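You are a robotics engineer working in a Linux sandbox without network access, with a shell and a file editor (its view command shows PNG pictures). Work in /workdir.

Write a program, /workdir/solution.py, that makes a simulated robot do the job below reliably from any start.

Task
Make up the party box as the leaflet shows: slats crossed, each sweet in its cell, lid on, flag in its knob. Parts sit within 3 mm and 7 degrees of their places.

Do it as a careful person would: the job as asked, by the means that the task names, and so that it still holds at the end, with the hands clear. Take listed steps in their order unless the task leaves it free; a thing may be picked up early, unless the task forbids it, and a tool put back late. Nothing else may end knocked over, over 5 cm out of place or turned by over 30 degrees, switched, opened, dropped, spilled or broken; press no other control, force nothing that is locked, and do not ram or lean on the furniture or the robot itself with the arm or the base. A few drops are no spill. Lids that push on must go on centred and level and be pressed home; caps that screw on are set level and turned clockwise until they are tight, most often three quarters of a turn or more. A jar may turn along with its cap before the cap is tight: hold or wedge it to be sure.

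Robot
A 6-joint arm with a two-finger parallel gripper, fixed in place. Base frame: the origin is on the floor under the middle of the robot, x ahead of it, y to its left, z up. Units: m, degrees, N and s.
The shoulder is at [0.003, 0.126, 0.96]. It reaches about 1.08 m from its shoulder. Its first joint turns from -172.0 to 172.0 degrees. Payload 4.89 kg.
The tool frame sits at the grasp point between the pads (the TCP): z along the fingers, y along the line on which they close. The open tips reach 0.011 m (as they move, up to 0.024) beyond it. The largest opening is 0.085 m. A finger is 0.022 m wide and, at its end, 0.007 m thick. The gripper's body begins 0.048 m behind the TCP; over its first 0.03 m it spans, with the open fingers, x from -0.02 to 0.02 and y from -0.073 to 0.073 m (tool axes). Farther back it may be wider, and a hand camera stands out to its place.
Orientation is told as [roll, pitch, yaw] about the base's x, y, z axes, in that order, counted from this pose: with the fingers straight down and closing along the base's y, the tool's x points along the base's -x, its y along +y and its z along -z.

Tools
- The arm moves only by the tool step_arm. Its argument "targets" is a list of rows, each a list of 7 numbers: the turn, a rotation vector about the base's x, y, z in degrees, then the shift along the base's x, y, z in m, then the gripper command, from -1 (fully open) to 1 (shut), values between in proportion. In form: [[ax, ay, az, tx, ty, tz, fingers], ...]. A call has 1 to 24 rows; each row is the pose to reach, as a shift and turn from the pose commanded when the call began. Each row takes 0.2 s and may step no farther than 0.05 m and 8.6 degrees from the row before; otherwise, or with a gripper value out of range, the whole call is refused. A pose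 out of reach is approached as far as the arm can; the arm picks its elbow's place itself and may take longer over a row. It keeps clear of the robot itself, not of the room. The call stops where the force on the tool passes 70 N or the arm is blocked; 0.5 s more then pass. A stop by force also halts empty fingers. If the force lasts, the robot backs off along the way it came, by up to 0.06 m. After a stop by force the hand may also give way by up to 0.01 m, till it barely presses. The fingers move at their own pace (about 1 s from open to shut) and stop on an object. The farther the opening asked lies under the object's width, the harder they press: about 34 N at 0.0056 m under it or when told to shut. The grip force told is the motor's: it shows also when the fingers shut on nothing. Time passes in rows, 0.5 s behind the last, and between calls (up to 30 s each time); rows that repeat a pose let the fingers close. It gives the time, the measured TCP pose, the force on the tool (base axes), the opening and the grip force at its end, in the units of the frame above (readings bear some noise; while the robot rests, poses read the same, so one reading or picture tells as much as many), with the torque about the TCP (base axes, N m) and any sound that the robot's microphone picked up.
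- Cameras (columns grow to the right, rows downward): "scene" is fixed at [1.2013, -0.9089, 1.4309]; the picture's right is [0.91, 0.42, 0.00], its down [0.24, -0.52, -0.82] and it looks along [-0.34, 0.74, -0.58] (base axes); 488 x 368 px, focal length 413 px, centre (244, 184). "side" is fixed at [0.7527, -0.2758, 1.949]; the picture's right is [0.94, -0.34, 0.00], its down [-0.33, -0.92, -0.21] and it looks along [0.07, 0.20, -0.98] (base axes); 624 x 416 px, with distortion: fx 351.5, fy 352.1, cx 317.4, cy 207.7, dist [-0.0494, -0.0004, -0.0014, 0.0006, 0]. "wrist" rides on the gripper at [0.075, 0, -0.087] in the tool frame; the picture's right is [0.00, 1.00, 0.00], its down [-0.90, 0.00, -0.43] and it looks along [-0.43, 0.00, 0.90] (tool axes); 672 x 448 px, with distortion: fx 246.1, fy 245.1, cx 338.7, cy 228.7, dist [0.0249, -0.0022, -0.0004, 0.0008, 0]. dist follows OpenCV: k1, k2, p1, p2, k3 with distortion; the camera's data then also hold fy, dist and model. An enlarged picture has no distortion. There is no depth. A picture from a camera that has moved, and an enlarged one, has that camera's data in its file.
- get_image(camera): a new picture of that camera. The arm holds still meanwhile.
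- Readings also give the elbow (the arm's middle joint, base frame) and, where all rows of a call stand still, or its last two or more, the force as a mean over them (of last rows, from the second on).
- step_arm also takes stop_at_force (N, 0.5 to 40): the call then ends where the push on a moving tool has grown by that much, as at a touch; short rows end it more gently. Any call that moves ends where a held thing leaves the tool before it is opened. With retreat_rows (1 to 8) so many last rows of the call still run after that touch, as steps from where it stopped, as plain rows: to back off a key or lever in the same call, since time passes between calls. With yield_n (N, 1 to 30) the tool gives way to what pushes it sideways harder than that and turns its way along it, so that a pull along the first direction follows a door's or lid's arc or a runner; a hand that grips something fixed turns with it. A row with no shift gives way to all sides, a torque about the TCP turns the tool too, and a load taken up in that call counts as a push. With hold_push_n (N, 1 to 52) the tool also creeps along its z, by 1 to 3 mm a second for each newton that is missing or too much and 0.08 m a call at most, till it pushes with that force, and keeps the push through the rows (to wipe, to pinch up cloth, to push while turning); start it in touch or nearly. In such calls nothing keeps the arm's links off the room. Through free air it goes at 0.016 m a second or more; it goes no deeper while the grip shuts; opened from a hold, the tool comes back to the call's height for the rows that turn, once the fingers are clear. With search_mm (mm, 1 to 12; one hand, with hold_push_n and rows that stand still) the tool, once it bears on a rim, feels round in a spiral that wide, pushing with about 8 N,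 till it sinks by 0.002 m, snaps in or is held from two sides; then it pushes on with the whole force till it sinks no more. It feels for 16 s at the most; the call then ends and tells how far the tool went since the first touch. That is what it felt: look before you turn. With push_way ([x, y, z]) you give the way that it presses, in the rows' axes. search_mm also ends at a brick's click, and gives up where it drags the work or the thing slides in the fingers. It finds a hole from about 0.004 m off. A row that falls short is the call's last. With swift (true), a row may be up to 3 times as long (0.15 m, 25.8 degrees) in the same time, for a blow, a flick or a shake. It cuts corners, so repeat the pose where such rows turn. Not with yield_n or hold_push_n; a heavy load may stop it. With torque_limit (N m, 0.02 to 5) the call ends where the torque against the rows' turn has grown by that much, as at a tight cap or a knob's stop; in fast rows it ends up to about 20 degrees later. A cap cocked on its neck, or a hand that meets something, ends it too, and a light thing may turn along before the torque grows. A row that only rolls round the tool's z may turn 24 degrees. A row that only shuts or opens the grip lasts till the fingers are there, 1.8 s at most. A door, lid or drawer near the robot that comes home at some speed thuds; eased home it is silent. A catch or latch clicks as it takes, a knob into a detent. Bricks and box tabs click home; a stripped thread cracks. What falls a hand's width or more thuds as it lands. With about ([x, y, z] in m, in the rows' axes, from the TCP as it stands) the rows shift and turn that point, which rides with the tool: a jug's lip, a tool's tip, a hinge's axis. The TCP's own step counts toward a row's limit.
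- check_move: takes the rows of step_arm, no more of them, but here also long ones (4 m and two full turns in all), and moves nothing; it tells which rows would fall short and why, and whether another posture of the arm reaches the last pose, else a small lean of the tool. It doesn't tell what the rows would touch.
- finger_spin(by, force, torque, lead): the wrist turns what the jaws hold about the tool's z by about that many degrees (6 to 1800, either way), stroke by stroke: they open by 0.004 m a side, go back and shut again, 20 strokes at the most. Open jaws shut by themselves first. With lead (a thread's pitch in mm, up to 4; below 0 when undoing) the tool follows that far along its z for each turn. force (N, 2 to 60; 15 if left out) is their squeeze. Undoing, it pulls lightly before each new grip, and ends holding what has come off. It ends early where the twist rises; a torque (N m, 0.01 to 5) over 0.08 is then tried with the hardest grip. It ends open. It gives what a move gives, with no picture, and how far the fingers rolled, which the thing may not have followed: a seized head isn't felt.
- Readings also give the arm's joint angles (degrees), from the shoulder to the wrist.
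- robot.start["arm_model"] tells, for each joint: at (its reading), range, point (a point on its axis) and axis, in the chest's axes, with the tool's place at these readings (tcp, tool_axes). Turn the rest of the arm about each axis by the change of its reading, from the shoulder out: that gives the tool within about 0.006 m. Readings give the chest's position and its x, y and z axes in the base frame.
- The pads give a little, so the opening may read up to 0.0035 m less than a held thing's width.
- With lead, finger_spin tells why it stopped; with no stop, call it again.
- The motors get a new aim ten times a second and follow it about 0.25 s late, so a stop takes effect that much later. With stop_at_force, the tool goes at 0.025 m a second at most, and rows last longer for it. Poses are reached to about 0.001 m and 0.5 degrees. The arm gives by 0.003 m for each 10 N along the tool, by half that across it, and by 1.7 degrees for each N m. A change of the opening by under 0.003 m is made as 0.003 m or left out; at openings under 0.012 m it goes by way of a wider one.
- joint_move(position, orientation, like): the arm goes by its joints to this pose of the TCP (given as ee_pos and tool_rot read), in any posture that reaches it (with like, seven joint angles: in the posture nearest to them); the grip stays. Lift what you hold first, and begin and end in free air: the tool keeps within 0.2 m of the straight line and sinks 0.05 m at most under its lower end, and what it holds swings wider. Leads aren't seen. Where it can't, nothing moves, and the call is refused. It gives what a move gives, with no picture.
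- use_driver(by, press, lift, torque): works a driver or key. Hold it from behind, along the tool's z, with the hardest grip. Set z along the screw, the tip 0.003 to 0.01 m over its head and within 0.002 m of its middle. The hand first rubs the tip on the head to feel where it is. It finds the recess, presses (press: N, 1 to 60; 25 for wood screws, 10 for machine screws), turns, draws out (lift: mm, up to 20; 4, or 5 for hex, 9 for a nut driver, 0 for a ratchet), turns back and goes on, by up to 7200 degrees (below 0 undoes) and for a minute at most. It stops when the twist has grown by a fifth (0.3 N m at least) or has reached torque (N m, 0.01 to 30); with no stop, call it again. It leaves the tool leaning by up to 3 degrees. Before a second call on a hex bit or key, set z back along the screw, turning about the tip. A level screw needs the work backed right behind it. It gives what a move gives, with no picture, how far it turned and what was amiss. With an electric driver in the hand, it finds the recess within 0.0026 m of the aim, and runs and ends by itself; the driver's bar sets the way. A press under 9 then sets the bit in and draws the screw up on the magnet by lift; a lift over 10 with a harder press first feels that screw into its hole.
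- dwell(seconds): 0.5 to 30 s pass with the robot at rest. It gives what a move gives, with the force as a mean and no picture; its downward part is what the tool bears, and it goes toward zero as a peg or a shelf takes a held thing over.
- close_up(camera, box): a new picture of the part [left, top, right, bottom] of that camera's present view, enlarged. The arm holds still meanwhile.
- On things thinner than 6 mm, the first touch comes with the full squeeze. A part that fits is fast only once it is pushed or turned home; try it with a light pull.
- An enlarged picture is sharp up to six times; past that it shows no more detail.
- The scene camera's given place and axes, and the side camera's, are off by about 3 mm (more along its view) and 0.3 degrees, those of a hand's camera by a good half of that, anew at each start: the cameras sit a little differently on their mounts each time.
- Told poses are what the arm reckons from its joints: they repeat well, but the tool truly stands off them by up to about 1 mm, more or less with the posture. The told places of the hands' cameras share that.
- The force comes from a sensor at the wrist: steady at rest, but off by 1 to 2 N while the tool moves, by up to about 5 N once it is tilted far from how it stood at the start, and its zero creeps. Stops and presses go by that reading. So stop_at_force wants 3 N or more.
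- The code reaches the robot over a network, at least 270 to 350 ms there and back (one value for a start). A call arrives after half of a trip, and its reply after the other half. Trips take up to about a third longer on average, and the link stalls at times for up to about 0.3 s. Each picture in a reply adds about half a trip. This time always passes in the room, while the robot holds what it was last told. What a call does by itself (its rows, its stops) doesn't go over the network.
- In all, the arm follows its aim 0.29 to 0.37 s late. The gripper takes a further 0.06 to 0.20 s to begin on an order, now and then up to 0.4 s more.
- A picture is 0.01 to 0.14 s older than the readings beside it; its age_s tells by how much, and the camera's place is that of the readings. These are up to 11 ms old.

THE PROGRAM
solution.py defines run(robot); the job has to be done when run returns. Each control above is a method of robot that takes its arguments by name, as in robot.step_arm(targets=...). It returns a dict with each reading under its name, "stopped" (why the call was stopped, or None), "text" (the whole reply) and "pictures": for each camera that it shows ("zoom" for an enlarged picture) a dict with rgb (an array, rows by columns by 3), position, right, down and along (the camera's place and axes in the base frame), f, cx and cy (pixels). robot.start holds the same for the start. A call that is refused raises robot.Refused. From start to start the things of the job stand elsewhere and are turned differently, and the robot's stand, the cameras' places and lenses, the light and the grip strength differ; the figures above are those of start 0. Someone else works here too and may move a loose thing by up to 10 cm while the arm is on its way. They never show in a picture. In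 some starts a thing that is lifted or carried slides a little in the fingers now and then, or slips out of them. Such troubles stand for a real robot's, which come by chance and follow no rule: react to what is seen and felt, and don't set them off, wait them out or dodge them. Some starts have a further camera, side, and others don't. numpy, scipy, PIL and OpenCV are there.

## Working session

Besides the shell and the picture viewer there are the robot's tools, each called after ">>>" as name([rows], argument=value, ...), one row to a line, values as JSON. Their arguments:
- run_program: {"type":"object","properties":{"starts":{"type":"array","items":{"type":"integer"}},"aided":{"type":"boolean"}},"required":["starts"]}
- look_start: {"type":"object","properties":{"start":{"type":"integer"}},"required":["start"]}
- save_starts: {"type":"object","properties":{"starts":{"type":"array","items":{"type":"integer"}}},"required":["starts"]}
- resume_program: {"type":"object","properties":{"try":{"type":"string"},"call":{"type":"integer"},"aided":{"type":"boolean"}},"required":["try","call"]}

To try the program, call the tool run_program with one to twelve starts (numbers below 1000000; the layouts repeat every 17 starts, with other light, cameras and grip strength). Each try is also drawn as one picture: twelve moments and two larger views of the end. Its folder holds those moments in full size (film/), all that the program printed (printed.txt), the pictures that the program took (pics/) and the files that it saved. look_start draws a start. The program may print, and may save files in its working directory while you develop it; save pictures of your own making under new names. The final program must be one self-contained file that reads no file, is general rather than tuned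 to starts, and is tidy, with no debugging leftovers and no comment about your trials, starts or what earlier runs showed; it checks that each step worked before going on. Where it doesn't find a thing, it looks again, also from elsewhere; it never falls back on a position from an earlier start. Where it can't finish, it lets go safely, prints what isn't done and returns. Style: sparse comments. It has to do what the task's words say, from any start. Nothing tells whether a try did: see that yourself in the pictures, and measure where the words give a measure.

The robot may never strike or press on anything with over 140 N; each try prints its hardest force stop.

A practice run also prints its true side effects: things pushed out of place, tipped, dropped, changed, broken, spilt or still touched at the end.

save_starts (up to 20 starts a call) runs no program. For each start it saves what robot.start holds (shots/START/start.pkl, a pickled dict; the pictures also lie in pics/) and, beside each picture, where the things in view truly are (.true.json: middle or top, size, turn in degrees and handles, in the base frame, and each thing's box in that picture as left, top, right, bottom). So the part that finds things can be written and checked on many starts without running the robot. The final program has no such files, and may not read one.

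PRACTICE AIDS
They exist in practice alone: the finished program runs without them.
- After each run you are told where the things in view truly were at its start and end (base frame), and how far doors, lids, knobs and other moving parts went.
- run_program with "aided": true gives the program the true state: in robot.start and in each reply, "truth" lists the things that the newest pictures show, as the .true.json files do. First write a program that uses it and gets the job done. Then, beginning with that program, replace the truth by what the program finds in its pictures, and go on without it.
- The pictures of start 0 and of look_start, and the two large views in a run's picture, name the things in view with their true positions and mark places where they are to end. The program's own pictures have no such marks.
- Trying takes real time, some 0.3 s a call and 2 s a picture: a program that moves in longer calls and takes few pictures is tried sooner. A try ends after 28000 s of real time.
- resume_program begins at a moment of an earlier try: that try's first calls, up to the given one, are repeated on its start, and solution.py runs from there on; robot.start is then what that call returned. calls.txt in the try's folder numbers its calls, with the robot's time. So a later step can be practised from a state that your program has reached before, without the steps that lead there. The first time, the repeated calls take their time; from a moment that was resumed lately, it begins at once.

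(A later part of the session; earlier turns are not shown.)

```bash
cd /workdir && cat src/a_geo.py src/b_models.py src/c_view.py src/d_fit.py
```

```text
"""Makes up the party box: slats crossed, sweets in their cells, lid on, flag in its knob."""
from collections import namedtuple
from contextlib import suppress
from copy import copy
from functools import lru_cache, partial
from itertools import compress, product

import cv2
import numpy as np
from numpy.linalg import inv, norm
from scipy.spatial import ConvexHull
from scipy.spatial.transform import Rotation

X, Y, Z = np.eye(3)
RNG = np.random.default_rng(0)


class Setback(Exception):
    """A step did not work; the scene has to be looked at afresh."""


# ---------------------------------------------------------------- poses (4 x 4 matrices)

def pose(R, p=(0, 0, 0)):
    T = np.eye(4)
    T[:3, :3], T[:3, 3] = R, p
    return T


def shift(x=0.0, y=0.0, z=0.0):
    return pose(np.eye(3), (x, y, z))


def spin(vector):
    return cv2.Rodrigues(np.array(vector, float))[0]


def turn(axis, degrees):
    return pose(spin(axis * np.radians(degrees)))


def at(T, point):
    return pose(T[:3, :3], point)


def apply(T, points):
    return points @ T[:3, :3].T + T[:3, 3]


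def spread(poses, points):
    """The points at each of the poses."""
    return points @ poses[:, :3, :3].transpose(0, 2, 1) + poses[:, None, :3, 3]


def unit(v):
    return v / np.maximum(norm(v, axis=-1, keepdims=True), 1e-12)


def angle(a, b):
    return np.degrees(np.arccos(np.clip(a @ b, -1, 1)))


def heading(v):
    return np.degrees(np.arctan2(v[1], v[0]))


def wrap(degrees, period=360):
    return (degrees + period / 2) % period - period / 2


def level(T):
    return at(turn(Z, heading(T[:3, 0])), T[:3, 3])


DOWN = turn(Y, 180)


@lru_cache(maxsize=4096)
def hand(yaw, tilt=0.0):
    """Tool orientation: fingers down, then tilted about the closing axis (camera sinks if tilt > 0)."""
    return turn(Z, yaw) @ turn(Y, -tilt) @ DOWN


# ---------------------------------------------------------------- shapes

class Part:
    """A convex solid that shows the given colours (none: clear)."""

    def __init__(self, points, colours=''):
        self.points, self.colours = np.array(points, float), tuple(colours.split())
        self.contents = ()
        self.centre = self.points.mean(0)
        self.hull = hull = ConvexHull(self.points)
        self.planes = np.unique(hull.equations.round(7), axis=0)
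        edges = [(np.delete(hull.simplices[f], k), (f, g))
                 for f in range(len(hull.simplices)) for k, g in enumerate(hull.neighbors[f])
                 if g > f and hull.equations[f, :3] @ hull.equations[g, :3] < .9999]
        self.ends = self.points[np.array([e for e, _ in edges])]
        self.sides = np.array([s for _, s in edges])
        self.beads = np.unique(self.wire(.004).round(5), axis=0)

    def distance(self, points):
        heights = points @ self.planes[:, :3].T + self.planes[:, 3]
        if len(self.planes) == 6:
            return norm(np.maximum(heights, 0), axis=1) + np.minimum(heights.max(1), 0)
        return heights.max(1)

    def entry(self, eye, rays):
        """How far along each ray from the eye the solid begins; inf for a miss."""
        height = self.planes[:, :3] @ eye + self.planes[:, 3]
        rate = rays @ self.planes[:, :3].T
        t = -height / np.where(abs(rate) < 1e-12, 1e-12, rate)
        first, last = np.where(rate < 0, t, 0).max(1), np.where(rate >= 0, t, np.inf).min(1)
        return np.where(first < last, first, np.inf)

    def outline(self, eye, step):
        """Points on the silhouette, about step radians apart, and the outward normals there."""
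        facing = self.hull.equations @ np.append(eye, 1) > 0
        ends = self.ends[facing[self.sides[:, 0]] != facing[self.sides[:, 1]]]
        across = np.cross(unit(ends[:, 0] - eye), unit(ends[:, 1] - eye))
        marks = np.append(0, np.cumsum(norm(across, axis=1)))
        count = int(np.clip(marks[-1] / step, 8, 120)) if len(ends) else 0
        s = (np.arange(count) + .5) * marks[-1] / max(count, 1)
        k = np.searchsorted(marks, s) - 1
        points = ends[k, 0] + (ends[k, 1] - ends[k, 0]) * ((s - marks[k]) / np.diff(marks)[k])[:, None]
        normals = unit(across[k])
        return points, normals * np.sign(((points - self.centre) * normals).sum(1))[:, None]

    def wire(self, step):
        return np.vstack([np.linspace(a, b, int(norm(b - a) / step) + 2) for a, b in self.ends])

    def scatter(self, count):
        corners = self.points[self.hull.simplices]
        area = norm(np.cross(corners[:, 1] - corners[:, 0], corners[:, 2] - corners[:, 0]), axis=1)
        k = RNG.choice(len(area), count, p=area / area.sum())
        return np.einsum('ni,nij->nj', RNG.dirichlet([1, 1, 1], count), corners[k]), self.hull.equations[k, :3]


def block(xs, ys, zs, colours='', T=np.eye(4)):
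    return Part(apply(T, np.array(list(product(xs, ys, zs)))), colours)


def lathe(profile, colours, sides=20):
    angles = np.arange(sides) * 2 * np.pi / sides
    return Part([(r * np.cos(a), r * np.sin(a), z) for r, z in profile for a in angles], colours)


def ring(inner, outer, zs, colours):
    return [block((inner, outer), (-outer, outer), zs, colours, turn(Z, a)) for a in (0, 90, 180, 270)]


def both(half):
    return -half, half


def sweet(cup, filling):
    if filling == 'fudge':
        body = lathe([(.0154, -.012), (.0154, .0155)], filling)
    else:
        body = lathe([(.0158 * np.cos(a), .0006 + .0158 * np.sin(a)) for a in np.linspace(-.6, 1.45, 9)], filling)
    case = lathe([(.0135, -.017), (.0186, -.003)], cup)
    case.contents = body.colours
    return [body, case]


LEAFLET_TOP, LEAFLET_LEAN = (-.048, 0, .265), 28.6
LEVEL_KINDS, SOFT = ('box', 'leaflet'), 'strawberry'
SHAPES = {
    'board': [block((-.16, .1627), both(.437), (-.0001, 0), 'teal'), block(both(.165), both(.44), (-.012, 0))],
    'box': [block(both(.0962), both(.0962), (0, .0055), 'wood')]
           + ring(.084, .0892, (.0055, .029), 'wood') + ring(.084, .0873, (.029, .032), 'wood'),
    'slat': [block(both(.0835), both(.0015), (-.012, 0), 'yellow')]
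            + [block(xs, both(.0015), (0, .012), 'yellow') for xs in ((-.0835, -.0302), both(.0258), (.0302, .0835))],
    'chocolate': sweet('yellow', 'dark'),
    'coconut': sweet('blue', 'white'),
    'strawberry': sweet('white', 'pink'),
    'fudge': sweet('red', 'fudge'),
    'lid': [lathe([(.012, .0445), (.012, .0675)], 'wood'), block(both(.094), both(.094), (.042, .0445))]
           + ring(.0905, .094, (0, .043), 'wood red blue green orange')
           + ring(.0939, .0941, (.014, .030), 'red blue green orange'),
    'flag': [Part([(s * x, y, z) for x, z in ((0, .0815), (.017, .0815), (.017, .0405), (0, .0532)) for y in both(.0021)], 'red')
             for s in (-1, 1)]
            + [lathe([(.002, 0), (.002, .054)], 'wood', 8), block(both(.0187), both(.0019), (.0815, .085), 'wood')],
    'stand': [lathe([(.014, 0), (.014, .018)], 'wood fudge')],
    'rack': [block((x - .006, x + .006), both(.009), (-.012, -.0045), 'wood') for x in both(.065)],
    'leaflet': [block(both(.0015), both(.21), (-.296, 0), 'paper', shift(*LEAFLET_TOP) @ turn(Y, -LEAFLET_LEAN)),
                block(both(.0965), both(.21), (0, .005))],
}


def fingertip(width):
    """How far the fingertips reach beyond the TCP at this opening."""
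    return np.sqrt(.057 ** 2 - (width / 2 - .005) ** 2) - .0317


@lru_cache(maxsize=None)
def gripper(width):
    h, t = width / 2, fingertip(width)
    finger = ([(.011, y, z) for y in (h, h + .0066) for z in (t, t - .0375)],
              [(.007, h + .005, t - .006), (.007, h + .011, t - .006), (.0135, h + .031, t - .048), (.0135, h + .001, t - .042)],
              [(.0135, h + .032, t - .048), (.0195, h + .001, t - .04), (.0195, .008, -.075), (.0135, .071, -.085), (.0135, .06, -.095)])
    parts = [Part([(a * x, s * y, z) for x, y, z in link for a in (-1, 1)], 'dark') for link in finger for s in (-1, 1)]
    body = Part([(a * x, s * y, z) for x, y, z in ((.032, .02, -.0625), (.03, .042, -.08), (.0375, .03, -.14))
                 for a in (-1, 1) for s in (-1, 1)], 'dark')
    camera = Part(lathe([(.016, -.03), (.033, -.012), (.033, .012), (.016, .03)], '', 8).points + (.078, 0, -.098))
    collar = Part([(a * x, s * y, z) for x, y in ((.058, .03), (.03, .058)) for z in (-.086, -.14) for a in (-1, 1) for s in (-1, 1)])
    return parts + [body, camera, collar]


class Thing:
    def __init__(self, kind, T, parts=None):
        self.kind, self.T, self.parts = kind, T, parts or SHAPES[kind]
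        self.corners = np.vstack([part.points for part in self.parts])
        self.low, self.high = self.corners.min(0), self.corners.max(0)
        self.middle = (self.low + self.high) / 2
        self.radius = norm(self.corners - self.middle, axis=1).max()
        self.match = self.notches = 0.0
        self.inspected, self.nudges = False, 0

    @property
    def p(self):
        return self.T[:3, 3]

    @property
    def tilt(self):
        return angle(self.T[:3, 2], Z)

    @property
    def beads(self):
        return np.vstack([part.beads for part in self.parts])

    def distance(self, points, within=.02):
        """Distance of the points from the surface; beyond `within` only a lower bound."""
        local = apply(inv(self.T), points)
        gap = np.maximum(self.low - local, local - self.high).max(-1)
        near = gap < within
        if near.any():
            gap[near] = np.min([part.distance(local[near]) for part in self.parts], axis=0)
        return gap


# ---------------------------------------------------------------- pictures

SHADES = [
    ('grey', (8, 8, 8), (73, 72, 68), (205, 205, 199)),
    ('white', (110, 108, 98), (206, 207, 196), (254, 254, 254)),
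    ('teal', (35, 55, 50), (83, 124, 116), (125, 175, 166), (188, 241, 238)),
    ('wood', (48, 33, 13), (114, 92, 53), (167, 142, 93), (214, 194, 140), (250, 235, 190)),
    ('wood', (100, 70, 30), (160, 124, 70), (220, 184, 122)),
    ('wood', (140, 128, 98), (235, 224, 190)),
    ('fudge', (80, 48, 16), (157, 114, 56), (211, 170, 94), (251, 210, 128)),
    ('dark', (8, 3, 1), (29, 16, 9), (50, 35, 29), (87, 70, 63)),
    ('yellow', (49, 30, 2), (111, 79, 10), (175, 147, 43), (244, 229, 100), (254, 250, 140)),
    ('yellow', (30, 24, 4), (74, 62, 19), (160, 140, 55)),
    ('yellow', (100, 75, 2), (200, 170, 20)),
    ('blue', (2, 12, 33), (7, 32, 75), (40, 80, 145), (80, 130, 200)),
    ('blue', (20, 30, 55), (60, 85, 125)),
    ('red', (26, 2, 0), (72, 21, 15), (150, 55, 45)),
    ('red', (81, 7, 4), (148, 28, 20), (211, 53, 42)),
    ('pink', (112, 60, 67), (200, 132, 152), (232, 174, 194), (254, 225, 245)),
    ('green', (6, 44, 16), (36, 98, 41), (60, 150, 70)),
    ('orange', (116, 50, 8), (189, 90, 30), (240, 130, 45)),
]
MOUNT = pose(spin(Y * np.radians(-25.48)) @ np.array([Y, -X, Z]).T, (.075, 0, -.0877))


def tone(rgb):
    r, g, b = np.log(np.array(rgb, np.float32) + 12).T
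    return np.stack([r - g, b - g, (r + g + b) / 3], -1)


@lru_cache(maxsize=None)
def palette():
    """For every colour name, its probability over a 64 x 64 x 64 grid of RGB values."""
    grid = tone(255 * ((np.indices((64, 64, 64)).reshape(3, -1).T + .5) / 64) ** 2)
    odds = {}
    for name, *shades in SHADES:
        for a, b in zip(tone(shades[:-1]), tone(shades[1:])):
            nearest = a + np.clip((grid[:, 2:] - a[2]) / (b[2] - a[2]), 0, 1) * (b - a)
            spread = .04 + .08 * norm(nearest[:, :2], axis=1)
            miss = (norm((grid - nearest)[:, :2], axis=1) / spread) ** 2 + ((grid - nearest)[:, 2] / .15) ** 2
            odds[name] = np.maximum(odds.get(name, 0), (1 + miss / 6) ** -4)
    total = sum(odds.values()) + .003
    return {name: (value / total).astype(np.float32) for name, value in odds.items()}


class View:
    def __init__(self, picture, T=None, fixtures=()):
        """T is the camera's pose; fixtures are the things that ride with the camera."""
        self.rgb, self.fixtures = picture['rgb'], list(fixtures)
        self.image = cv2.GaussianBlur(self.rgb.astype(np.float32), (0, 0), .7)
        self.T = pose(np.array([picture[k] for k in ('right', 'down', 'along')]).T, picture['position']) if T is None else T
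        self.f = np.array([picture['f'], picture.get('fy', picture['f'])])
        self.centre = np.array([picture['cx'], picture['cy']]) - .5
        self.dist = np.array(picture.get('dist', np.zeros(5)), float)
        self.size = np.array(self.rgb.shape[1::-1])
        self.index = np.minimum(64 * np.sqrt(self.image / 255), 63).astype(np.int32) @ [4096, 64, 1]
        self.maps = {}
        self.open = 1 - self.cover(self.fixtures)
        self.open[[0, -1]] = self.open[:, [0, -1]] = 0

    def map(self, colours):
        """For each pixel, the probability that it shows one of these colours."""
        if colours not in self.maps:
            self.maps[colours] = sum(self.plain(name) if name in ('white', 'paper') else palette()[name][self.index]
                                     for name in colours)
        return self.maps[colours]

    def plain(self, name):
        """White that is smooth or bright, unlike the speckled table."""
        grey, white = self.image.mean(2), palette()['white'][self.index]
        mean = cv2.blur(grey, (7, 7))
        rough = cv2.erode(np.sqrt(np.maximum(cv2.blur(grey * grey, (7, 7)) - mean ** 2, 0)) / (mean + 10), np.ones((9, 9)))
        if name == 'paper':
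            return np.clip(1.5 - rough / .02, 0, 1) * np.clip(4 * white - .8, 0, 1)
        bright = cv2.dilate(cv2.erode(grey, np.ones((5, 5))), np.ones((7, 7)))
        return np.minimum(1.5 * white, 1) * np.clip(np.maximum(1.6 - rough / .03, (bright - 170) / 30), .1, 1)

    def blank(self, cloth):
        """Leaves out the yellow regions that belong to this cloth."""
        count, labels = cv2.connectedComponents(cv2.dilate((self.map(('yellow',)) > .3).astype(np.uint8), np.ones((5, 5))))
        share = np.bincount(labels.ravel(), self.cover([cloth]).ravel()) / np.bincount(labels.ravel())
        self.open[(share > .3)[labels] & (labels > 0)] = 0

    def without(self, things):
        view = copy(self)
        view.open = self.open & (1 - cv2.dilate(self.cover(things), np.ones((5, 5))))
        return view

    def cell(self, pixels):
        column, row = np.moveaxis(np.clip(pixels + .5, 0, self.size - 1).astype(int), -1, 0)
        return row, column

    @property
    def eye(self):
        return self.T[:3, 3]

    def project(self, points):
        c = (points - self.eye) @ self.T[:3, :3]
        depth = np.maximum(c[..., 2], 1e-3)
        a, b = np.clip(c[..., 0] / depth, -2.5, 2.5), np.clip(c[..., 1] / depth, -2.5, 2.5)
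        k1, k2, p1, p2 = self.dist[:4]
        r = a * a + b * b
        k = 1 + r * (k1 + k2 * r) + 2 * (p1 * b + p2 * a)
        return np.stack([a * k + p2 * r, b * k + p1 * r], -1) * self.f + self.centre

    def rays(self, pixels):
        K = np.array([[self.f[0], 0, self.centre[0]], [0, self.f[1], self.centre[1]], [0, 0, 1]])
        flat = cv2.undistortPoints(np.array(pixels, float)[:, None], K, self.dist)[:, 0]
        return np.c_[flat, np.ones(len(flat))] @ self.T[:3, :3].T

    def cover(self, things):
        """Mask of the pixels that these things take up."""
        mask = np.zeros(self.rgb.shape[:2], np.uint8)
        for thing in things:
            for part in thing.parts:
                points = apply(thing.T, part.beads)
                points = points[(points - self.eye) @ self.T[:3, 2] > .005]
                if part.colours and len(points):
                    cv2.fillConvexPoly(mask, cv2.convexHull(self.project(points).round().astype(np.int32)), 1)
        return mask

    def screened(self, points, things, own=None):
        """Which points lie behind these things, or before a part of the same colour as their own."""
        rays = points - self.eye
        hidden = np.zeros(len(points), bool)
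        for thing in things:
            middle = apply(thing.T, thing.middle) - self.eye
            near = norm(np.cross(unit(rays), middle), axis=1) < thing.radius
            if near.any():
                eye, local = apply(inv(thing.T), self.eye), rays[near] @ thing.T[:3, :3]
                for part in thing.parts:
                    if part.colours and part is not own:
                        alike = own is not None and set(own.colours + own.contents) & set(part.colours + part.contents)
                        hidden[near] |= part.entry(eye, local) < (np.inf if alike else .999)
        return hidden

    def seek(self, pixels, normals, reach, inside):
        """Along each normal, the strongest edge at which the map `inside` falls off: its place and strength."""
        steps = np.arange(-reach - 3, reach + 3.01, .5)
        line = (pixels[:, None] + steps[:, None] * normals[:, None]).astype(np.float32)
        colour, within = (cv2.remap(image, line[..., 0], line[..., 1], cv2.INTER_LINEAR, borderMode=cv2.BORDER_REPLICATE)
                          for image in (self.image, inside))
        slope = norm(colour[:, 2:] - colour[:, :-2], axis=2)
        peak = (slope[:, 3:-3] >= slope[:, 2:-4]) & (slope[:, 3:-3] >= slope[:, 4:-2])
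        fall = np.maximum(within[:, :-8], within[:, 2:-6]) - within[:, 8:]
        strength = peak * np.clip(fall, 0, .6) / .6 * np.minimum(slope[:, 3:-3], 25) ** .5
        rows = np.arange(len(pixels))
        k = np.argmax(strength * np.exp(-.5 * (steps[4:-4] / reach) ** 2), 1)
        a, b, c = (slope[rows, k + i] for i in (2, 3, 4))
        offset = steps[k + 4] + .25 * np.clip((a - c) / np.minimum(a - 2 * b + c, -1e-6), -2, 2)
        return pixels + offset[:, None] * normals, strength[rows, k]


# ---------------------------------------------------------------- finding and measuring things

def solve(residuals, x, scale):
    """Robust least squares over parameters that each have a unit prior about zero."""
    count = len(x)
    for _ in range(4):
        r = residuals(x)
        J = np.stack([(residuals(x + 1e-3 * e) - r) / 1e-3 for e in np.eye(count)], 1)
        weighted = J.T / (1 + (r / scale) ** 2)
        x = x - np.linalg.solve(weighted @ J + np.eye(count), weighted @ r + x)
    return x


def edges(view, thing, others, reach):
    """Matches the thing's visible outline to the picture."""
    eye, found = apply(inv(thing.T), view.eye), []
    for part in thing.parts:
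        if not part.colours:
            continue
        local, outward = part.outline(eye, 3 / view.f[0])
        points = apply(thing.T, local)
        beside = points + outward @ thing.T[:3, :3].T * norm(local - eye, axis=1)[:, None] * 1.5 / view.f[0]
        pixels = view.project(points)
        normals = unit(view.project(beside) - pixels)
        seen = view.open[view.cell(pixels + 2 * normals)] & view.open[view.cell(pixels - 2 * normals)] > 0
        seen[seen] = ~view.screened(beside[seen], [thing, *others], part)
        if seen.any():
            hits, strength = view.seek(pixels[seen], normals[seen], reach, view.map(part.colours + part.contents))
            found.append(np.c_[local[seen], hits, normals[seen], strength > 1])
    return np.vstack(found) if found else np.zeros((0, 8))


def misfit(view, T, found):
    return ((view.project(apply(T, found[:, :3])) - found[:, 3:5]) * found[:, 5:7]).sum(1)


def fit(thing, views, others=(), slack=(.01, .01, .01, 15, 15, 15), axes=None, reaches=(6, 4, 2, 2), blur=.35):
    """Refines the thing's pose from edges; slack is the doubt in m and degrees along and about the axes."""
    others = [o for o in others if o is not thing]
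    frame = at(np.eye(4) if axes is None else axes, apply(thing.T, thing.middle))
    rest, slack = inv(frame) @ thing.T, np.append(slack[:3], np.radians(slack[3:]))

    def moved(x):
        return frame @ pose(spin(x[3:6] * slack[3:]), x[:3] * slack[:3]) @ rest

    def residuals(x):
        """The last parameter lets blur swell or shrink the outline."""
        return np.concatenate([misfit(v, moved(x), h) for v, h in zip(views, hits)]) + blur * x[6]

    x = np.zeros(7)
    for reach in reaches:
        found = [edges(view, thing, others, reach) for view in views]
        hits = [f[f[:, 7] > 0] for f in found]
        x = solve(residuals, x, reach / 4)
        thing.T = moved(x)
    good = np.sum(abs(residuals(x)) < 1.5)
    thing.match = np.sqrt(good / (sum(map(len, found)) + 5) * likeness(thing.kind, thing.T[None], views, [thing, *others])[0])
    return thing


@lru_cache(maxsize=None)
def skin(kind):
    """Surface points and normals of a shape, grouped by colour."""
    groups = {}
    for part in SHAPES[kind]:
        if part.colours:
            points, normals = part.scatter(int(60 + 1e5 * part.hull.area))
            bare = np.all([other.distance(points + 5e-4 * normals) > 0 for other in SHAPES[kind]], axis=0)
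            bare &= (normals[:, 2] < .99) | (not part.contents)
            if any(other.contents == part.colours for other in SHAPES[kind]):
                normals = unit(normals + .7 * Z)  # the cup hides its filling from below
            groups.setdefault(part.colours, []).append(np.c_[points, normals][bare])
    return [(colours, RNG.permutation(np.vstack(rows))) for colours, rows in groups.items()]


def likeness(kind, poses, views, screens=None, count=150):
    """How well the pictures show the shape's colours at each of these poses, from 0 to 1."""
    logs, weights = [], []
    witnesses = sum(view.open[view.cell(view.project(poses[:, :3, 3]))] for view in views)
    for colours, rows in skin(kind):
        points, normals = spread(poses, rows[:count, :3]), rows[:count, 3:] @ poses[:, :3, :3].transpose(0, 2, 1)
        total = np.full(len(poses), .05 * points.shape[1])
        shown = .1 * total
        for view in views:
            cell = view.cell(view.project(points))
            weight = np.maximum((normals * unit(view.eye - points)).sum(2), 0) * view.open[cell]
            if screens:
                weight[0] *= ~view.screened(points[0] + 5e-4 * normals[0], screens)
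            shown += (weight * view.map(colours)[cell]).sum(1)
            total += weight.sum(1)
        logs.append(np.log(shown / total + .03))
        weights.append(total / points.shape[1])
    return np.exp(np.average(logs, axis=0, weights=weights)) * np.where((witnesses < 2) & (len(views) > 2), .5, 1)


def jolt(poses, kind, size, floor):
    """Randomly disturbed copies of the poses, kept above the floor."""
    shape = Thing(kind, np.eye(4))
    count = len(poses)
    arms = np.array([np.delete(shape.high - shape.low, k).max() / 2 for k in range(3)])
    doubt = size * RNG.normal(size=(count, 6)) * (RNG.random((count, 6)) < RNG.uniform(.2, .8, (count, 1)))
    if kind in LEVEL_KINDS:
        doubt *= (3, 3, 0, 0, 0, 1)
    out = poses.copy()
    out[:, :3, :3] = poses[:, :3, :3] @ Rotation.from_rotvec(doubt[:, 3:] / arms * 1.5).as_matrix()
    out[:, :3, 3] += np.einsum('nij,nj->ni', poses[:, :3, :3], doubt[:, :3]) + (poses - out)[:, :3, :3] @ shape.middle
    lowest = (out[:, 2, :3] @ shape.corners.T).min(1) + out[:, 2, 3]
    out[:, 2, 3] += np.maximum(floor(out[:, :3, 3]) - .002 - lowest, 0)
    return out


def climb(kind, T, views, floor, sizes=(.012, .008, .005, .003, .002, .001)):
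    for size in sizes:
        poses = np.concatenate([T[None], jolt(np.repeat(T[None], 150, 0), kind, size, floor)])
        T = poses[np.argmax(likeness(kind, poses, views, count=400 if kind == 'box' else 80))]
    return T


def calibrated(view, tool):
    """The camera's true mount, from the edges of the open fingers' pads (bright side to dark side)."""
    rows = []
    for s in (-1, 1):
        for a, b, normal in (((.011, .0493, -.0228), (.011, .0493, -.0068), Y), ((.011, .04425, -.0228), (.011, .04425, .0032), -Y),
                             ((-.005, .04269, .0112), (.005, .04269, .0112), -Z), ((-.011, .04269, -.0148), (-.011, .04269, .0032), X)):
            rows += [np.r_[p, np.subtract(b, a), normal] * np.tile((1, s, 1), 3) for p in np.linspace(a, b, 14)]
    points, along, across = np.split(np.array(rows), 3, axis=1)
    view.T = tool @ MOUNT

    def error(x):
        return MOUNT @ pose(spin(.002 * x[3:]), .002 * x[:3]) @ inv(MOUNT)

    x = np.zeros(6)
    for reach in (15, 9, 5, 3):
        pixels, ahead, beside = (view.project(apply(tool @ error(x), points + 1e-4 * d)) for d in (0, along, across))
        normals = unit(ahead - pixels)[:, ::-1] * (1, -1)
        normals *= np.sign(((beside - pixels) * normals).sum(1))[:, None]
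        hits, strength = view.seek(pixels, normals, reach, view.image.mean(2) / 40)
        found = np.c_[points, hits, normals][strength > 1]
        x = solve(lambda x: misfit(view, tool @ error(x), found), x, reach / 4)
    return inv(error(x)) @ MOUNT, np.sum(abs(misfit(view, tool @ error(x), found)) < 1.5) / len(points)
```

```bash
cd /workdir && cat src/e_world.py src/f_arm.py
```

```text
# ---------------------------------------------------------------- what lies where

CELLS = {'chocolate': [(1, 1), (1, -1), (-1, 1), (-1, -1)], 'coconut': [(1, 0), (-1, 0)],
         'strawberry': [(0, 0)], 'fudge': [(0, 1), (0, -1)]}
FLOOR = .0055
SEATS = [('slat', shift(x, 0, FLOOR + .012) @ turn(Z, 90)) for x in (.028, -.028)] \
    + [('slat', shift(0, y, FLOOR + .012) @ turn(X, 180)) for y in (.028, -.028)] \
    + [(kind, shift(.056 * i, .056 * j, FLOOR + .017)) for kind in CELLS for i, j in CELLS[kind]] \
    + [('lid', shift(0, 0, FLOOR)), ('flag', shift(0, 0, .0545) @ turn(Z, 90))]
LID, FLAG = 13, 14
COUNTS = {'leaflet': 1, 'box': 1, 'lid': 1, 'flag': 1, 'slat': 4, **{kind: len(CELLS[kind]) for kind in CELLS}}
RESTS = {'slat': (0, 0, 0, 90, 90, 60, 120), 'flag': (0, 90, 90), **{kind: (0, 0, 70, 108) for kind in CELLS}}
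SYMMETRY = {'slat': 180, 'flag': 180, 'lid': 90}
TABLE_GUESS = .74
FAINT, PLAUSIBLE, SURE = .17, .38, .55


def search(world, kind, views, seeds):
    """Likely poses: pins the shape to pixels of its colours in the ways it can rest, then climbs from the best."""
    poses, count = [], 8000 // len(views)
    for view, (colours, rows) in product(views, skin(kind)):
        pixels = np.argwhere(view.map(colours) * view.open > .5)[:, ::-1]
        if not len(pixels):
            continue
        rays = view.rays(pixels[RNG.integers(len(pixels), size=count)])
        T = np.tile(np.eye(4), (count, 1, 1))
        rolls = RNG.choice((0, 0, 90), count) * (kind == 'flag')
        turns = np.c_[rolls, RNG.choice(RESTS.get(kind, [0]), count), RNG.uniform(0, 360, count)]
        T[:, :3, :3] = Rotation.from_euler('zxz', turns, degrees=True).as_matrix()
        pins = np.einsum('nij,nj->ni', T[:, :3, :3], rows[RNG.integers(len(rows), size=count), :3])
        height = -(T[:, 2, :3] @ Thing(kind, T[0]).corners.T).min(1)
        if kind not in LEVEL_KINDS:
            height += RNG.uniform(0, .045, count) * (RNG.random(count) < .3)
        for _ in range(3):
            z = world.floor(T[:, :3, 3]) + height + pins[:, 2]
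            T[:, :3, 3] = view.eye + rays * ((z - view.eye[2]) / np.minimum(rays[:, 2], -.05))[:, None] - pins
        poses.append(T[world.on_table(T[:, :3, 3])])
    if not poses:
        return []
    poses = np.concatenate(poses)
    for count, kept in ((24, 4000), (100, 2000)):
        score = likeness(kind, poses, views, count=count)
        if kind in CELLS:
            score -= np.mean([likeness(kind, shift(*aside) @ poses, views, count=8) for aside in product(both(.027), repeat=2)], axis=0)
        poses = poses[np.argsort(-score)[:kept]]
    found = []
    while len(poses) and len(found) < seeds:
        found.append(climb(kind, poses[0], views, world.floor))
        apart = norm(poses[:, :3, 3] - poses[0, :3, 3], axis=1) > .015
        poses = poses[apart & (Thing(kind, found[-1]).distance(poses[:, :3, 3]) > .008)]
    return found


def overlap(thing, other, gap):
    points = np.vstack([rows[:60, :3] for _, rows in skin(thing.kind)])
    return np.mean(other.distance(apply(thing.T, points)) < gap)


def notch(slat, views):
    """Turns the slat's frame so that z points out of its notches, adding to the evidence so far."""
    points = apply(slat.T, np.array([(x, 0, z) for z in both(.0075) for x in both(.028)]))
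    evidence = min(slat.notches, .7)
    for view in views:
        cell = view.cell(view.project(points))
        sight = abs(unit(points[:2] - view.eye) @ slat.T[:3, :3])
        weight = np.clip(3 * sight[:, 1] - sight[:, 0] - .5, 0, 1) * view.open[cell][:2] * view.open[cell][2:]
        yellow = view.map(('yellow',))[cell]
        evidence += weight @ (yellow[:2] - yellow[2:])
    if evidence < 0:
        slat.T = slat.T @ turn(X, 180)
    slat.notches = abs(evidence)


def slide(slat, views, others):
    """Shifts the slat along its length to where the pictures show the most of it."""
    along = np.arange(-145, 146) / 1000
    points = apply(slat.T, np.array(list(product(along, [0], (-.009, -.003, .003, .009)))))
    shown = np.full(len(points), np.inf)
    for view in views:
        cell = view.cell(view.project(points))
        seen = (view.open[cell] > 0) & ~view.screened(points, [t for t in others if t.kind not in ('slat', 'rack')])
        shown[seen] = np.minimum(shown, view.map(('yellow',))[cell])[seen]
    score = np.where(shown < np.inf, np.minimum(shown, .4) - .15, 0).reshape(len(along), -1).sum(1)
    slat.T = slat.T @ shift(along[83:-83][np.argmax(np.convolve(score, np.ones(167), 'valid') - abs(along[83:-83]) * 100)])


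def patches(views, colour, height, size):
    """Level patches of this colour at least size cm wide, each as its points, the largest first."""
    grid = np.stack(np.meshgrid(np.arange(.2, 1.5, .01), np.arange(-1.2, 1.2, .01), [height]), -1)[:, :, 0]
    cells = [view.cell(view.project(grid)) for view in views]
    seen = sum(view.open[cell] for view, cell in zip(views, cells))
    shown = sum(view.open[cell] * view.map((colour,))[cell] for view, cell in zip(views, cells))
    count, labels = cv2.connectedComponents(cv2.morphologyEx((shown > .55 * seen).astype(np.uint8), cv2.MORPH_OPEN, np.ones((size, size))))
    return sorted((grid[labels == k] for k in range(1, count)), key=len, reverse=True)


def find_board(views):
    found = patches(views, 'teal', TABLE_GUESS + .012, 2)
    if not found or len(found[0]) < 300:
        return None
    points = np.vstack([p for p in found if len(p) > 20 and norm(p.mean(0) - found[0].mean(0)) < .6])
    corners = cv2.boxPoints(cv2.minAreaRect(points[:, :2].astype(np.float32)))
    middle, across = corners.mean(0), min(corners[1] - corners[0], corners[2] - corners[1], key=norm)
    T = at(turn(Z, heading(across * np.sign(across @ middle))), (*middle, points[0, 2]))
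    return fit(Thing('board', T), views, slack=(.02, .02, .01, 0, 0, 3), reaches=(20, 10, 4, 2))


def find_leaflet(board, views):
    """The pose beside the board at which the most paper shows on the leaflet's face and the least around it."""
    grid = np.array(list(product([0], np.arange(-.24, .241, .02), np.arange(-.326, .031, .02))))
    inside = (abs(grid[:, 1]) < .21) & (abs(grid[:, 2] + .148) < .148)
    face = apply(shift(*LEAFLET_TOP) @ turn(Y, -LEAFLET_LEAN), grid)
    best = board.T @ shift(-.29, -.2, -.012)
    for steps, counts in (((.02, .03, 6), (4, 15, 3)), ((.005, .008, 1.5), (4, 3, 3))):
        offsets = product(*(step * np.arange(-count, count + 1) for step, count in zip(steps, counts)))
        poses = np.array([best @ shift(x, y) @ turn(Z, yaw) for x, y, yaw in offsets])
        score = 0
        for view in views:
            cell = view.cell(view.project(spread(poses, face)))
            paper = view.map(('paper',))[cell]
            score += (view.open[cell] * np.where(inside, paper - .3, -paper)).sum(1)
        best = poses[np.argmax(score)]
    return best


class World:
    def __init__(self, board):
        self.board, self.things, self.fixed, self.done = board, [], [], set()
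        self.refuted, self.missed = [], []  # things that proved not to be there; tool poses that failed to grip

    @property
    def table(self):
        return self.board.p[2] - .012

    def all(self, kind):
        return [t for t in self.things + self.fixed if t.kind == kind]

    def one(self, kind):
        return next(iter(self.all(kind)), None)

    def around(self, *without):
        return [t for t in self.things + self.fixed if t not in without]

    def floor(self, points):
        z = np.where((abs(apply(inv(self.board.T), points)[..., :2]) < (.167, .442)).all(-1), self.board.p[2], self.table)
        for box in self.all('box'):
            z = np.where((abs(apply(inv(box.T), points)[..., :2]) < .084).all(-1), box.p[2] + FLOOR, z)
        return z

    def on_table(self, points):
        within = norm((points - BASE)[..., :2], axis=-1) < 1.22
        return within & (abs(apply(inv(self.board.T), points)[..., :2]) < (.38, .575)).all(-1)

    def rise(self, thing):
        """How far the thing's lowest point is above what it would lie on."""
        return apply(thing.T, thing.corners)[:, 2].min() - self.floor(thing.p)

    def credit(self, thing):
        """The thing's match, marked down if it would hang in the air or be where it can't."""
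        borne = self.rise(thing) < .009 or any(t.distance(apply(thing.T, thing.beads)).min() < .008 for t in self.all('box') + self.all('lid'))
        taken = self.all('leaflet') + self.all('cloth') + [t for t in self.refuted if t.kind == thing.kind]
        return thing.match * (1 if borne else .7) * (.6 if any(overlap(thing, t, .004) > .2 for t in taken) else 1)

    def boxed(self):
        """The things that are in or on the box."""
        box = self.one('box')
        return [t for t in self.things if t is not box and (abs(apply(inv(box.T) @ t.T, t.beads)[:, :2]) < .086).all(1).any()]

    def seat(self, number):
        kind, T = SEATS[number]
        T = self.one('box').T @ T
        return at(T, (*self.one('lid').p[:2], T[2, 3])) if kind == 'flag' and self.one('lid') else T

    def occupant(self, number, tolerance, lenient):
        kind = SEATS[number][0]
        for thing in self.all(kind):
            error = inv(self.seat(number)) @ thing.T
            twist = wrap(heading(error[:3, 0]), SYMMETRY.get(kind, 1))
            near = norm(error[:2, 3]) < tolerance + .0006 * (lenient or thing.nudges > 1) and abs(error[2, 3]) < .0035
            if near and angle(error[:3, 2], Z) < 6 and abs(twist) < 5.5:
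                return thing

    def groove(self, slat):
        """The seat that the slat seems to stand in, whichever way up."""
        for number in range(4) if self.one('box') else ():
            corners = apply(inv(self.seat(number)) @ slat.T, np.array(list(product(both(.08), [0], both(.012)))))
            if (abs(abs(corners) - (.08, 0, .012)) < (.012, .003, .009)).all():
                return number

    def cell(self, sweet):
        """The centre of the cell that the sweet has sunk into."""
        if sweet.kind in CELLS and self.done >= set(range(4)):
            for number in range(4, LID):
                if (abs(apply(inv(self.seat(number)), sweet.p)) < (.02, .02, .006)).all():
                    return self.seat(number)[:3, 3]

    def covered(self):
        return self.done >= set(range(LID)) and (LID in self.done or self.one('lid') in self.boxed())

    def settle(self, thing):
        """Lays the thing flat on the floor if it nearly lies so."""
        up = thing.T[:3, :3] @ unit(np.round(thing.T[2, :3]))
        flat = Thing(thing.kind, at(pose(spin(np.cross(up, Z))) @ thing.T, thing.p))
        flat.T = shift(0, 0, -self.rise(flat)) @ flat.T
        near = norm(apply(flat.T, flat.corners) - apply(thing.T, thing.corners), axis=1).max() < .0028
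        if near:
            thing.T = flat.T
        return near

    def measure(self, thing, views, others=None):
        """Refines the thing's pose, taking it to rest flat where it nearly does."""
        others, kind = others or self.around(thing), thing.kind
        if kind in CELLS:
            self.measure_sweet(thing, views, others)
        elif kind == 'slat':
            self.measure_slat(thing, views, others)
        elif kind in LEVEL_KINDS:
            thing.T = at(level(thing.T), (*thing.p[:2], self.board.p[2] if kind == 'box' else self.table))
            fit(thing, views, others, (.01, .01, .0005, 0, 0, 5), reaches=(12, 6, 4, 2, 2), blur=.1)
        else:
            fit(thing, views, others)
            if (kind == 'lid' or thing.tilt > 60) and self.settle(thing):
                fit(thing, views, others, (.003, .003, .0003, 0, 0, 2), reaches=(3, 2))
        return thing

    def measure_slat(self, slat, views, others):
        number = self.groove(slat)
        if number not in self.done or self.seated_match(number, views, others) < SURE:
            fit(slat, views, others, reaches=(6, 4))
            slide(slat, views, others)
            fit(slat, views, others, reaches=(4, 2, 2))
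            number = number if self.groove(slat) is None else self.groove(slat)
            if number is None or self.seated_match(number, views, others) < .92 * slat.match:
                if self.settle(slat):
                    fit(slat, views, others, (.003, .003, .0003, 0, 0, 2), reaches=(3, 2))
                return notch(slat, views)
        slat.match = self.seated_match(number, views, others)
        if number in self.done | {2, 3}:
            slat.T = self.seat(number)
        else:
            slat.T = self.seat(number) @ turn(X, 180 * (slat.tilt > 90))
            notch(slat, views)

    def seated_match(self, number, views, others):
        return fit(Thing('slat', self.seat(number)), views, others, (.0005, .0005, .0005, 0, 0, .3), reaches=(2,)).match

    def measure_sweet(self, thing, views, others):
        fit(thing, views, others, reaches=(6, 4))
        height = self.floor(thing.p) + .017
        resting = abs(thing.p[2] - height) < .009
        if resting:
            ray = thing.p - np.mean([view.eye for view in views], axis=0)
            thing.T = shift(*ray * (height - thing.p[2]) / ray[2]) @ thing.T
        lying = np.array([at(turn(Z, yaw) @ turn(Y, tilt), thing.p) for tilt in (45, 70, 108) for yaw in range(0, 360, 20)])
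        lying = lying[np.argsort(-likeness(thing.kind, lying, views))[:2]]
        slack = (.005, .005, .0007 if resting else .005)
        options = [fit(Thing(thing.kind, T), views, others, (*slack, tilt, tilt, tilt), reaches=(4, 2, 2))
                   for T, tilt in ((shift(*thing.p), 0), (thing.T, 10), (lying[0], 10), (lying[1], 10))]
        best = max(options, key=lambda t: t.match * (1.05 if t.tilt < .01 else 1 if t.tilt > 55 else .85))
        thing.T, thing.match = best.T, best.match

    def move_box(self, T):
        """Notes that the box, with what is in it, stands at T or a quarter turn from that."""
        box = self.one('box')
        T = T @ turn(Z, 90 * round(heading(T[:3, :3].T @ box.T[:3, 0]) / 90))
        for thing in self.boxed():
            if thing.kind not in ('lid', 'flag'):
                thing.T = T @ inv(box.T) @ thing.T
        box.T = T

    def track_box(self, views):
        """Measures the box again; a lid that is down around it tells where it is."""
        box, lid = self.one('box'), self.one('lid')
        if not self.covered():
            seen = self.measure(copy(box), views, self.around(box))
            if seen.match < PLAUSIBLE:
                raise Setback('the box is not where it was')
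            self.move_box(seen.T)
        elif self.measure(lid, views).tilt < 1.5 and abs(lid.p[2] - box.p[2] - FLOOR) < .002:
            if LID in self.done or norm(lid.p - box.p) < .02:
                self.move_box(at(level(lid.T), (*lid.p[:2], box.p[2])))

    def locate(self, kind, views, guesses, count):
        """Up to count things of this kind, the most convincing first."""
        known = [t for t in self.things if t.kind != 'box' or kind == 'lid']
        options, found = [self.measure(Thing(kind, T), views) for T in guesses], []
        for skipped in (None, known, known, []):
            sure = [t for t in found if self.credit(t) > SURE]
            if len(sure) == count:
                break
            if skipped is not None:
                rest = [view.without(skipped + sure) for view in views]
                options += [self.measure(Thing(kind, T), views) for T in search(self, kind, rest, count - len(sure) + 2)]
            found = []
            for thing in sorted(options, key=self.credit, reverse=True):
                if thing.match > PLAUSIBLE and self.rise(thing) > -.012 and self.on_table(thing.p) and len(found) < count \
                        and all(overlap(thing, t, .006) < .4 for t in found):
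                    found.append(thing)
        return found

    def screen(self, view):
        """Keeps the view from mistaking the cloth or the room for parts."""
        for cloth in self.all('cloth'):
            view.blank(cloth)
        table = Thing('table', self.board.T, [block((-.38, .39), both(.59), (-.013, -.012), 'grey')])
        view.open &= cv2.dilate(view.cover([table, *self.things]), np.ones((21, 21)))
        return view

    def renew(self, kind, views):
        """Finds the things of this kind anew; the leaflet, the box and a lid on it are not given up for lost."""
        before, self.things = self.all(kind), [t for t in self.things if t.kind != kind]
        guesses = [t.T for t in before] + [box.T @ T for box in self.all('box') for k, T in SEATS if k == kind]
        if kind == 'leaflet':
            found = [self.measure(Thing(kind, T), views) for T in guesses + [find_leaflet(self.board, views)]]
            found = [t for t in found if t.match >= max(PLAUSIBLE, *(t.match for t in found))][:1]
        else:
            found = self.locate(kind, views, guesses, COUNTS[kind])
        for thing, old in product(found, before):
            if norm(thing.T - old.T) < .1 and norm(thing.p - old.p) < .005:
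                thing.notches = max(thing.notches, old.notches)
        if kind != 'box':
            self.things += found or (before if kind == 'leaflet' or kind == 'lid' and LID in self.done else [])
        elif before or found:
            self.things += before or [Thing(kind, at(self.board.T, found[0].p))]
            if found and (found[0].match > SURE or norm(found[0].p - self.one('box').p) < .13):
                self.move_box(found[0].T)

    def survey(self, views):
        first = not self.things
        if first:
            self.board = find_board(views) or self.board
            self.fixed = [Thing('cloth', np.eye(4), [Part([(x, y, self.table + z) for x, y, _ in patch for z in (0, .11)], 'yellow')])
                          for patch in patches(views, 'yellow', self.table + .047, 5)
                          if self.on_table(patch).any() and np.mean(self.floor(patch)) < self.table + .006]
        for kind in COUNTS:
            if kind in ('leaflet', 'lid', 'flag') or not self.covered():
                self.renew(kind, views)
            if kind == 'leaflet':
                views = [self.screen(view) for view in views]
        sweets = [t for t in self.things if t.kind in CELLS]
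        self.things = [t for t in self.things if t not in sweets or all(o.match <= t.match or norm(o.p - t.p) > .02 for o in sweets)]
        if first:
            self.fixed += [Thing('rack', at(level(t.T), (*t.p[:2], self.board.p[2] + .012))) for t in self.all('slat') if abs(t.tilt - 90) > 70]
            self.fixed += [Thing('stand', shift(*t.p[:2], self.board.p[2])) for t in self.all('flag') if t.tilt < 20]


# ---------------------------------------------------------------- the arm

BASE = np.array([.06, 0, .96])
UPPER_ARM, FOREARM, WIDEST = .425, .392, .085


def split(T):
    """A tool pose as position, lean and yaw, the yaw counted the way the wrist can turn."""
    lean = unit(np.cross(-Z, T[:3, 2])) * angle(-Z, T[:3, 2])
    midway = heading(T[:3, 3] - BASE) - 11
    yaw = heading(-spin(-np.radians(lean)) @ T[:3, 0])
    return np.r_[T[:3, 3], lean[:2], midway + wrap(yaw - midway)]


def join(x):
    return pose(spin(np.radians([*x[3:5], 0])), x[:3]) @ hand(x[5])


def glide(poses, step, swing):
    """Tool poses along the way through these, at most step metres and swing degrees apart."""
    marks, way = [split(T) for T in poses], []
    for a, b in zip(marks, marks[1:]):
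        count = int(max(norm((b - a)[:3]) / step, norm((b - a)[3:]) / swing)) + 1
        way += [join(x) for x in np.linspace(a, b, count + 1)[1:]]
    return np.array(way)


def links(tools):
    """Whether the arm reaches each tool pose with ease, and centres and radii of spheres that cover it there."""
    z = tools[:, :3, 2]
    wrist = tools[:, :3, 3] - .242 * z - BASE
    swing = np.arctan2(wrist[:, 1], wrist[:, 0]) - np.arcsin(.134 / np.maximum(norm(wrist[:, :2], axis=1), .2))
    out = np.c_[np.cos(swing), np.sin(swing), 0 * swing]
    side = np.cross(Z, out)
    stub = unit(np.cross(z, side))
    fore = wrist - .1 * stub - .134 * side
    bend = np.arccos(np.clip(((fore ** 2).sum(1) - UPPER_ARM ** 2 - FOREARM ** 2) / (2 * UPPER_ARM * FOREARM), -1, 1))
    pitch = np.arctan2((fore * out).sum(1), fore[:, 2]) - np.arctan2(np.sin(bend), UPPER_ARM / FOREARM + np.cos(bend))
    elbow = UPPER_ARM * (out * np.sin(pitch)[:, None] + Z * np.cos(pitch)[:, None])
    tubes = [(.138 * side, elbow + .138 * side, .05, 12), (elbow + .027 * side, elbow + .147 * side, .058, 4),
             (elbow + .007 * side, fore + .007 * side, .04, 18), (fore - .035 * side, fore + .13 * side, .042, 8),
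             (wrist - .11 * stub, wrist + .01 * stub, .04, 6), (wrist - .02 * z, wrist + .1 * z, .042, 6)]
    centres = np.concatenate([np.linspace(a, b, count, axis=1) for a, b, _, count in tubes], 1)
    radii = np.concatenate([[radius] * count for _, _, radius, count in tubes])
    reached = (abs(np.degrees(bend) - 80) < 65) & ((stub * tools[:, :3, 0]).sum(1) < .96) & (abs((z * side).sum(1)) < .9)
    return reached, centres + BASE, radii


class Arm:
    def __init__(self, robot):
        self.robot, self.mount = robot, MOUNT
        self.load = self.grip = None
        self.read(robot.start)
        self.aim, self.opening = self.T, min(self.width, WIDEST)

    def read(self, reply):
        self.T = pose(Rotation.from_euler('xyz', reply['tool_rot'], degrees=True).as_matrix(), reply['ee_pos']) @ DOWN
        self.width, self.force = max(reply['grip_width'], 0), reply['grip_force']
        self.holding = self.width > .0012 and self.force > 1.5

    def send(self, poses, **options):
        fingers = float(np.clip(1 - 2 * self.opening / WIDEST, -1, 1))
        rows = [[*Rotation.from_matrix(T[:3, :3] @ self.aim[:3, :3].T).as_rotvec(degrees=True).tolist(),
                 *(T - self.aim)[:3, 3].tolist(), fingers] for T in poses]
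        reply = self.robot.step_arm(targets=rows, **options)
        self.read(reply)
        wanted, reached = split(poses[-1]), split(self.T)
        if reply['stopped'] or norm((reached - wanted)[:3]) > .0007 or norm((reached - wanted)[3:]) > .7:
            self.aim = self.T
        else:
            # Commanded poses add up exactly, while each reading carries its own rounding.
            self.aim = join(.7 * wanted + .3 * reached)
        if self.load and ('left the tool' in str(reply['stopped']) if self.load.kind == SOFT else not self.holding):
            self.load = None
            raise Setback('it slipped out of the fingers')
        return not reply['stopped']

    def move(self, *goals, step=.045, touch=None, **options):
        """Goes through the goals; false if stopped short, as by a push of `touch` newtons."""
        poses = glide([self.aim, *goals], step, 7.5)
        options.update({'stop_at_force': touch} if touch else {})
        return all(self.send(poses[k:k + 24], **options) for k in range(0, len(poses), 24))

    def fingers(self, opening):
        self.opening = opening
        self.send([self.aim])

    def cradle(self, width):
        """Closes on a soft thing so lightly that the motor does not feel it."""
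        self.fingers(width + .003)
        self.fingers(width - .0013)
        return True

    def clasp(self, width):
        """Closes on a thing of about this width, no harder than it takes."""
        for under in (.005, .0065, .008):
            self.fingers(width - under if width > .01 else 0)
            if self.force > 3:
                return self.holding and abs(self.width - width) < .009
            self.fingers(width + .003)
        return False

    def view(self, box=None):
        reply = self.robot.close_up(camera='wrist', box=box) if box else self.robot.get_image(camera='wrist')
        fingers = Thing('gripper', self.T, gripper(round(self.width, 3)))
        return View(reply['pictures']['zoom' if box else 'wrist'], self.T @ self.mount, [fingers])
```

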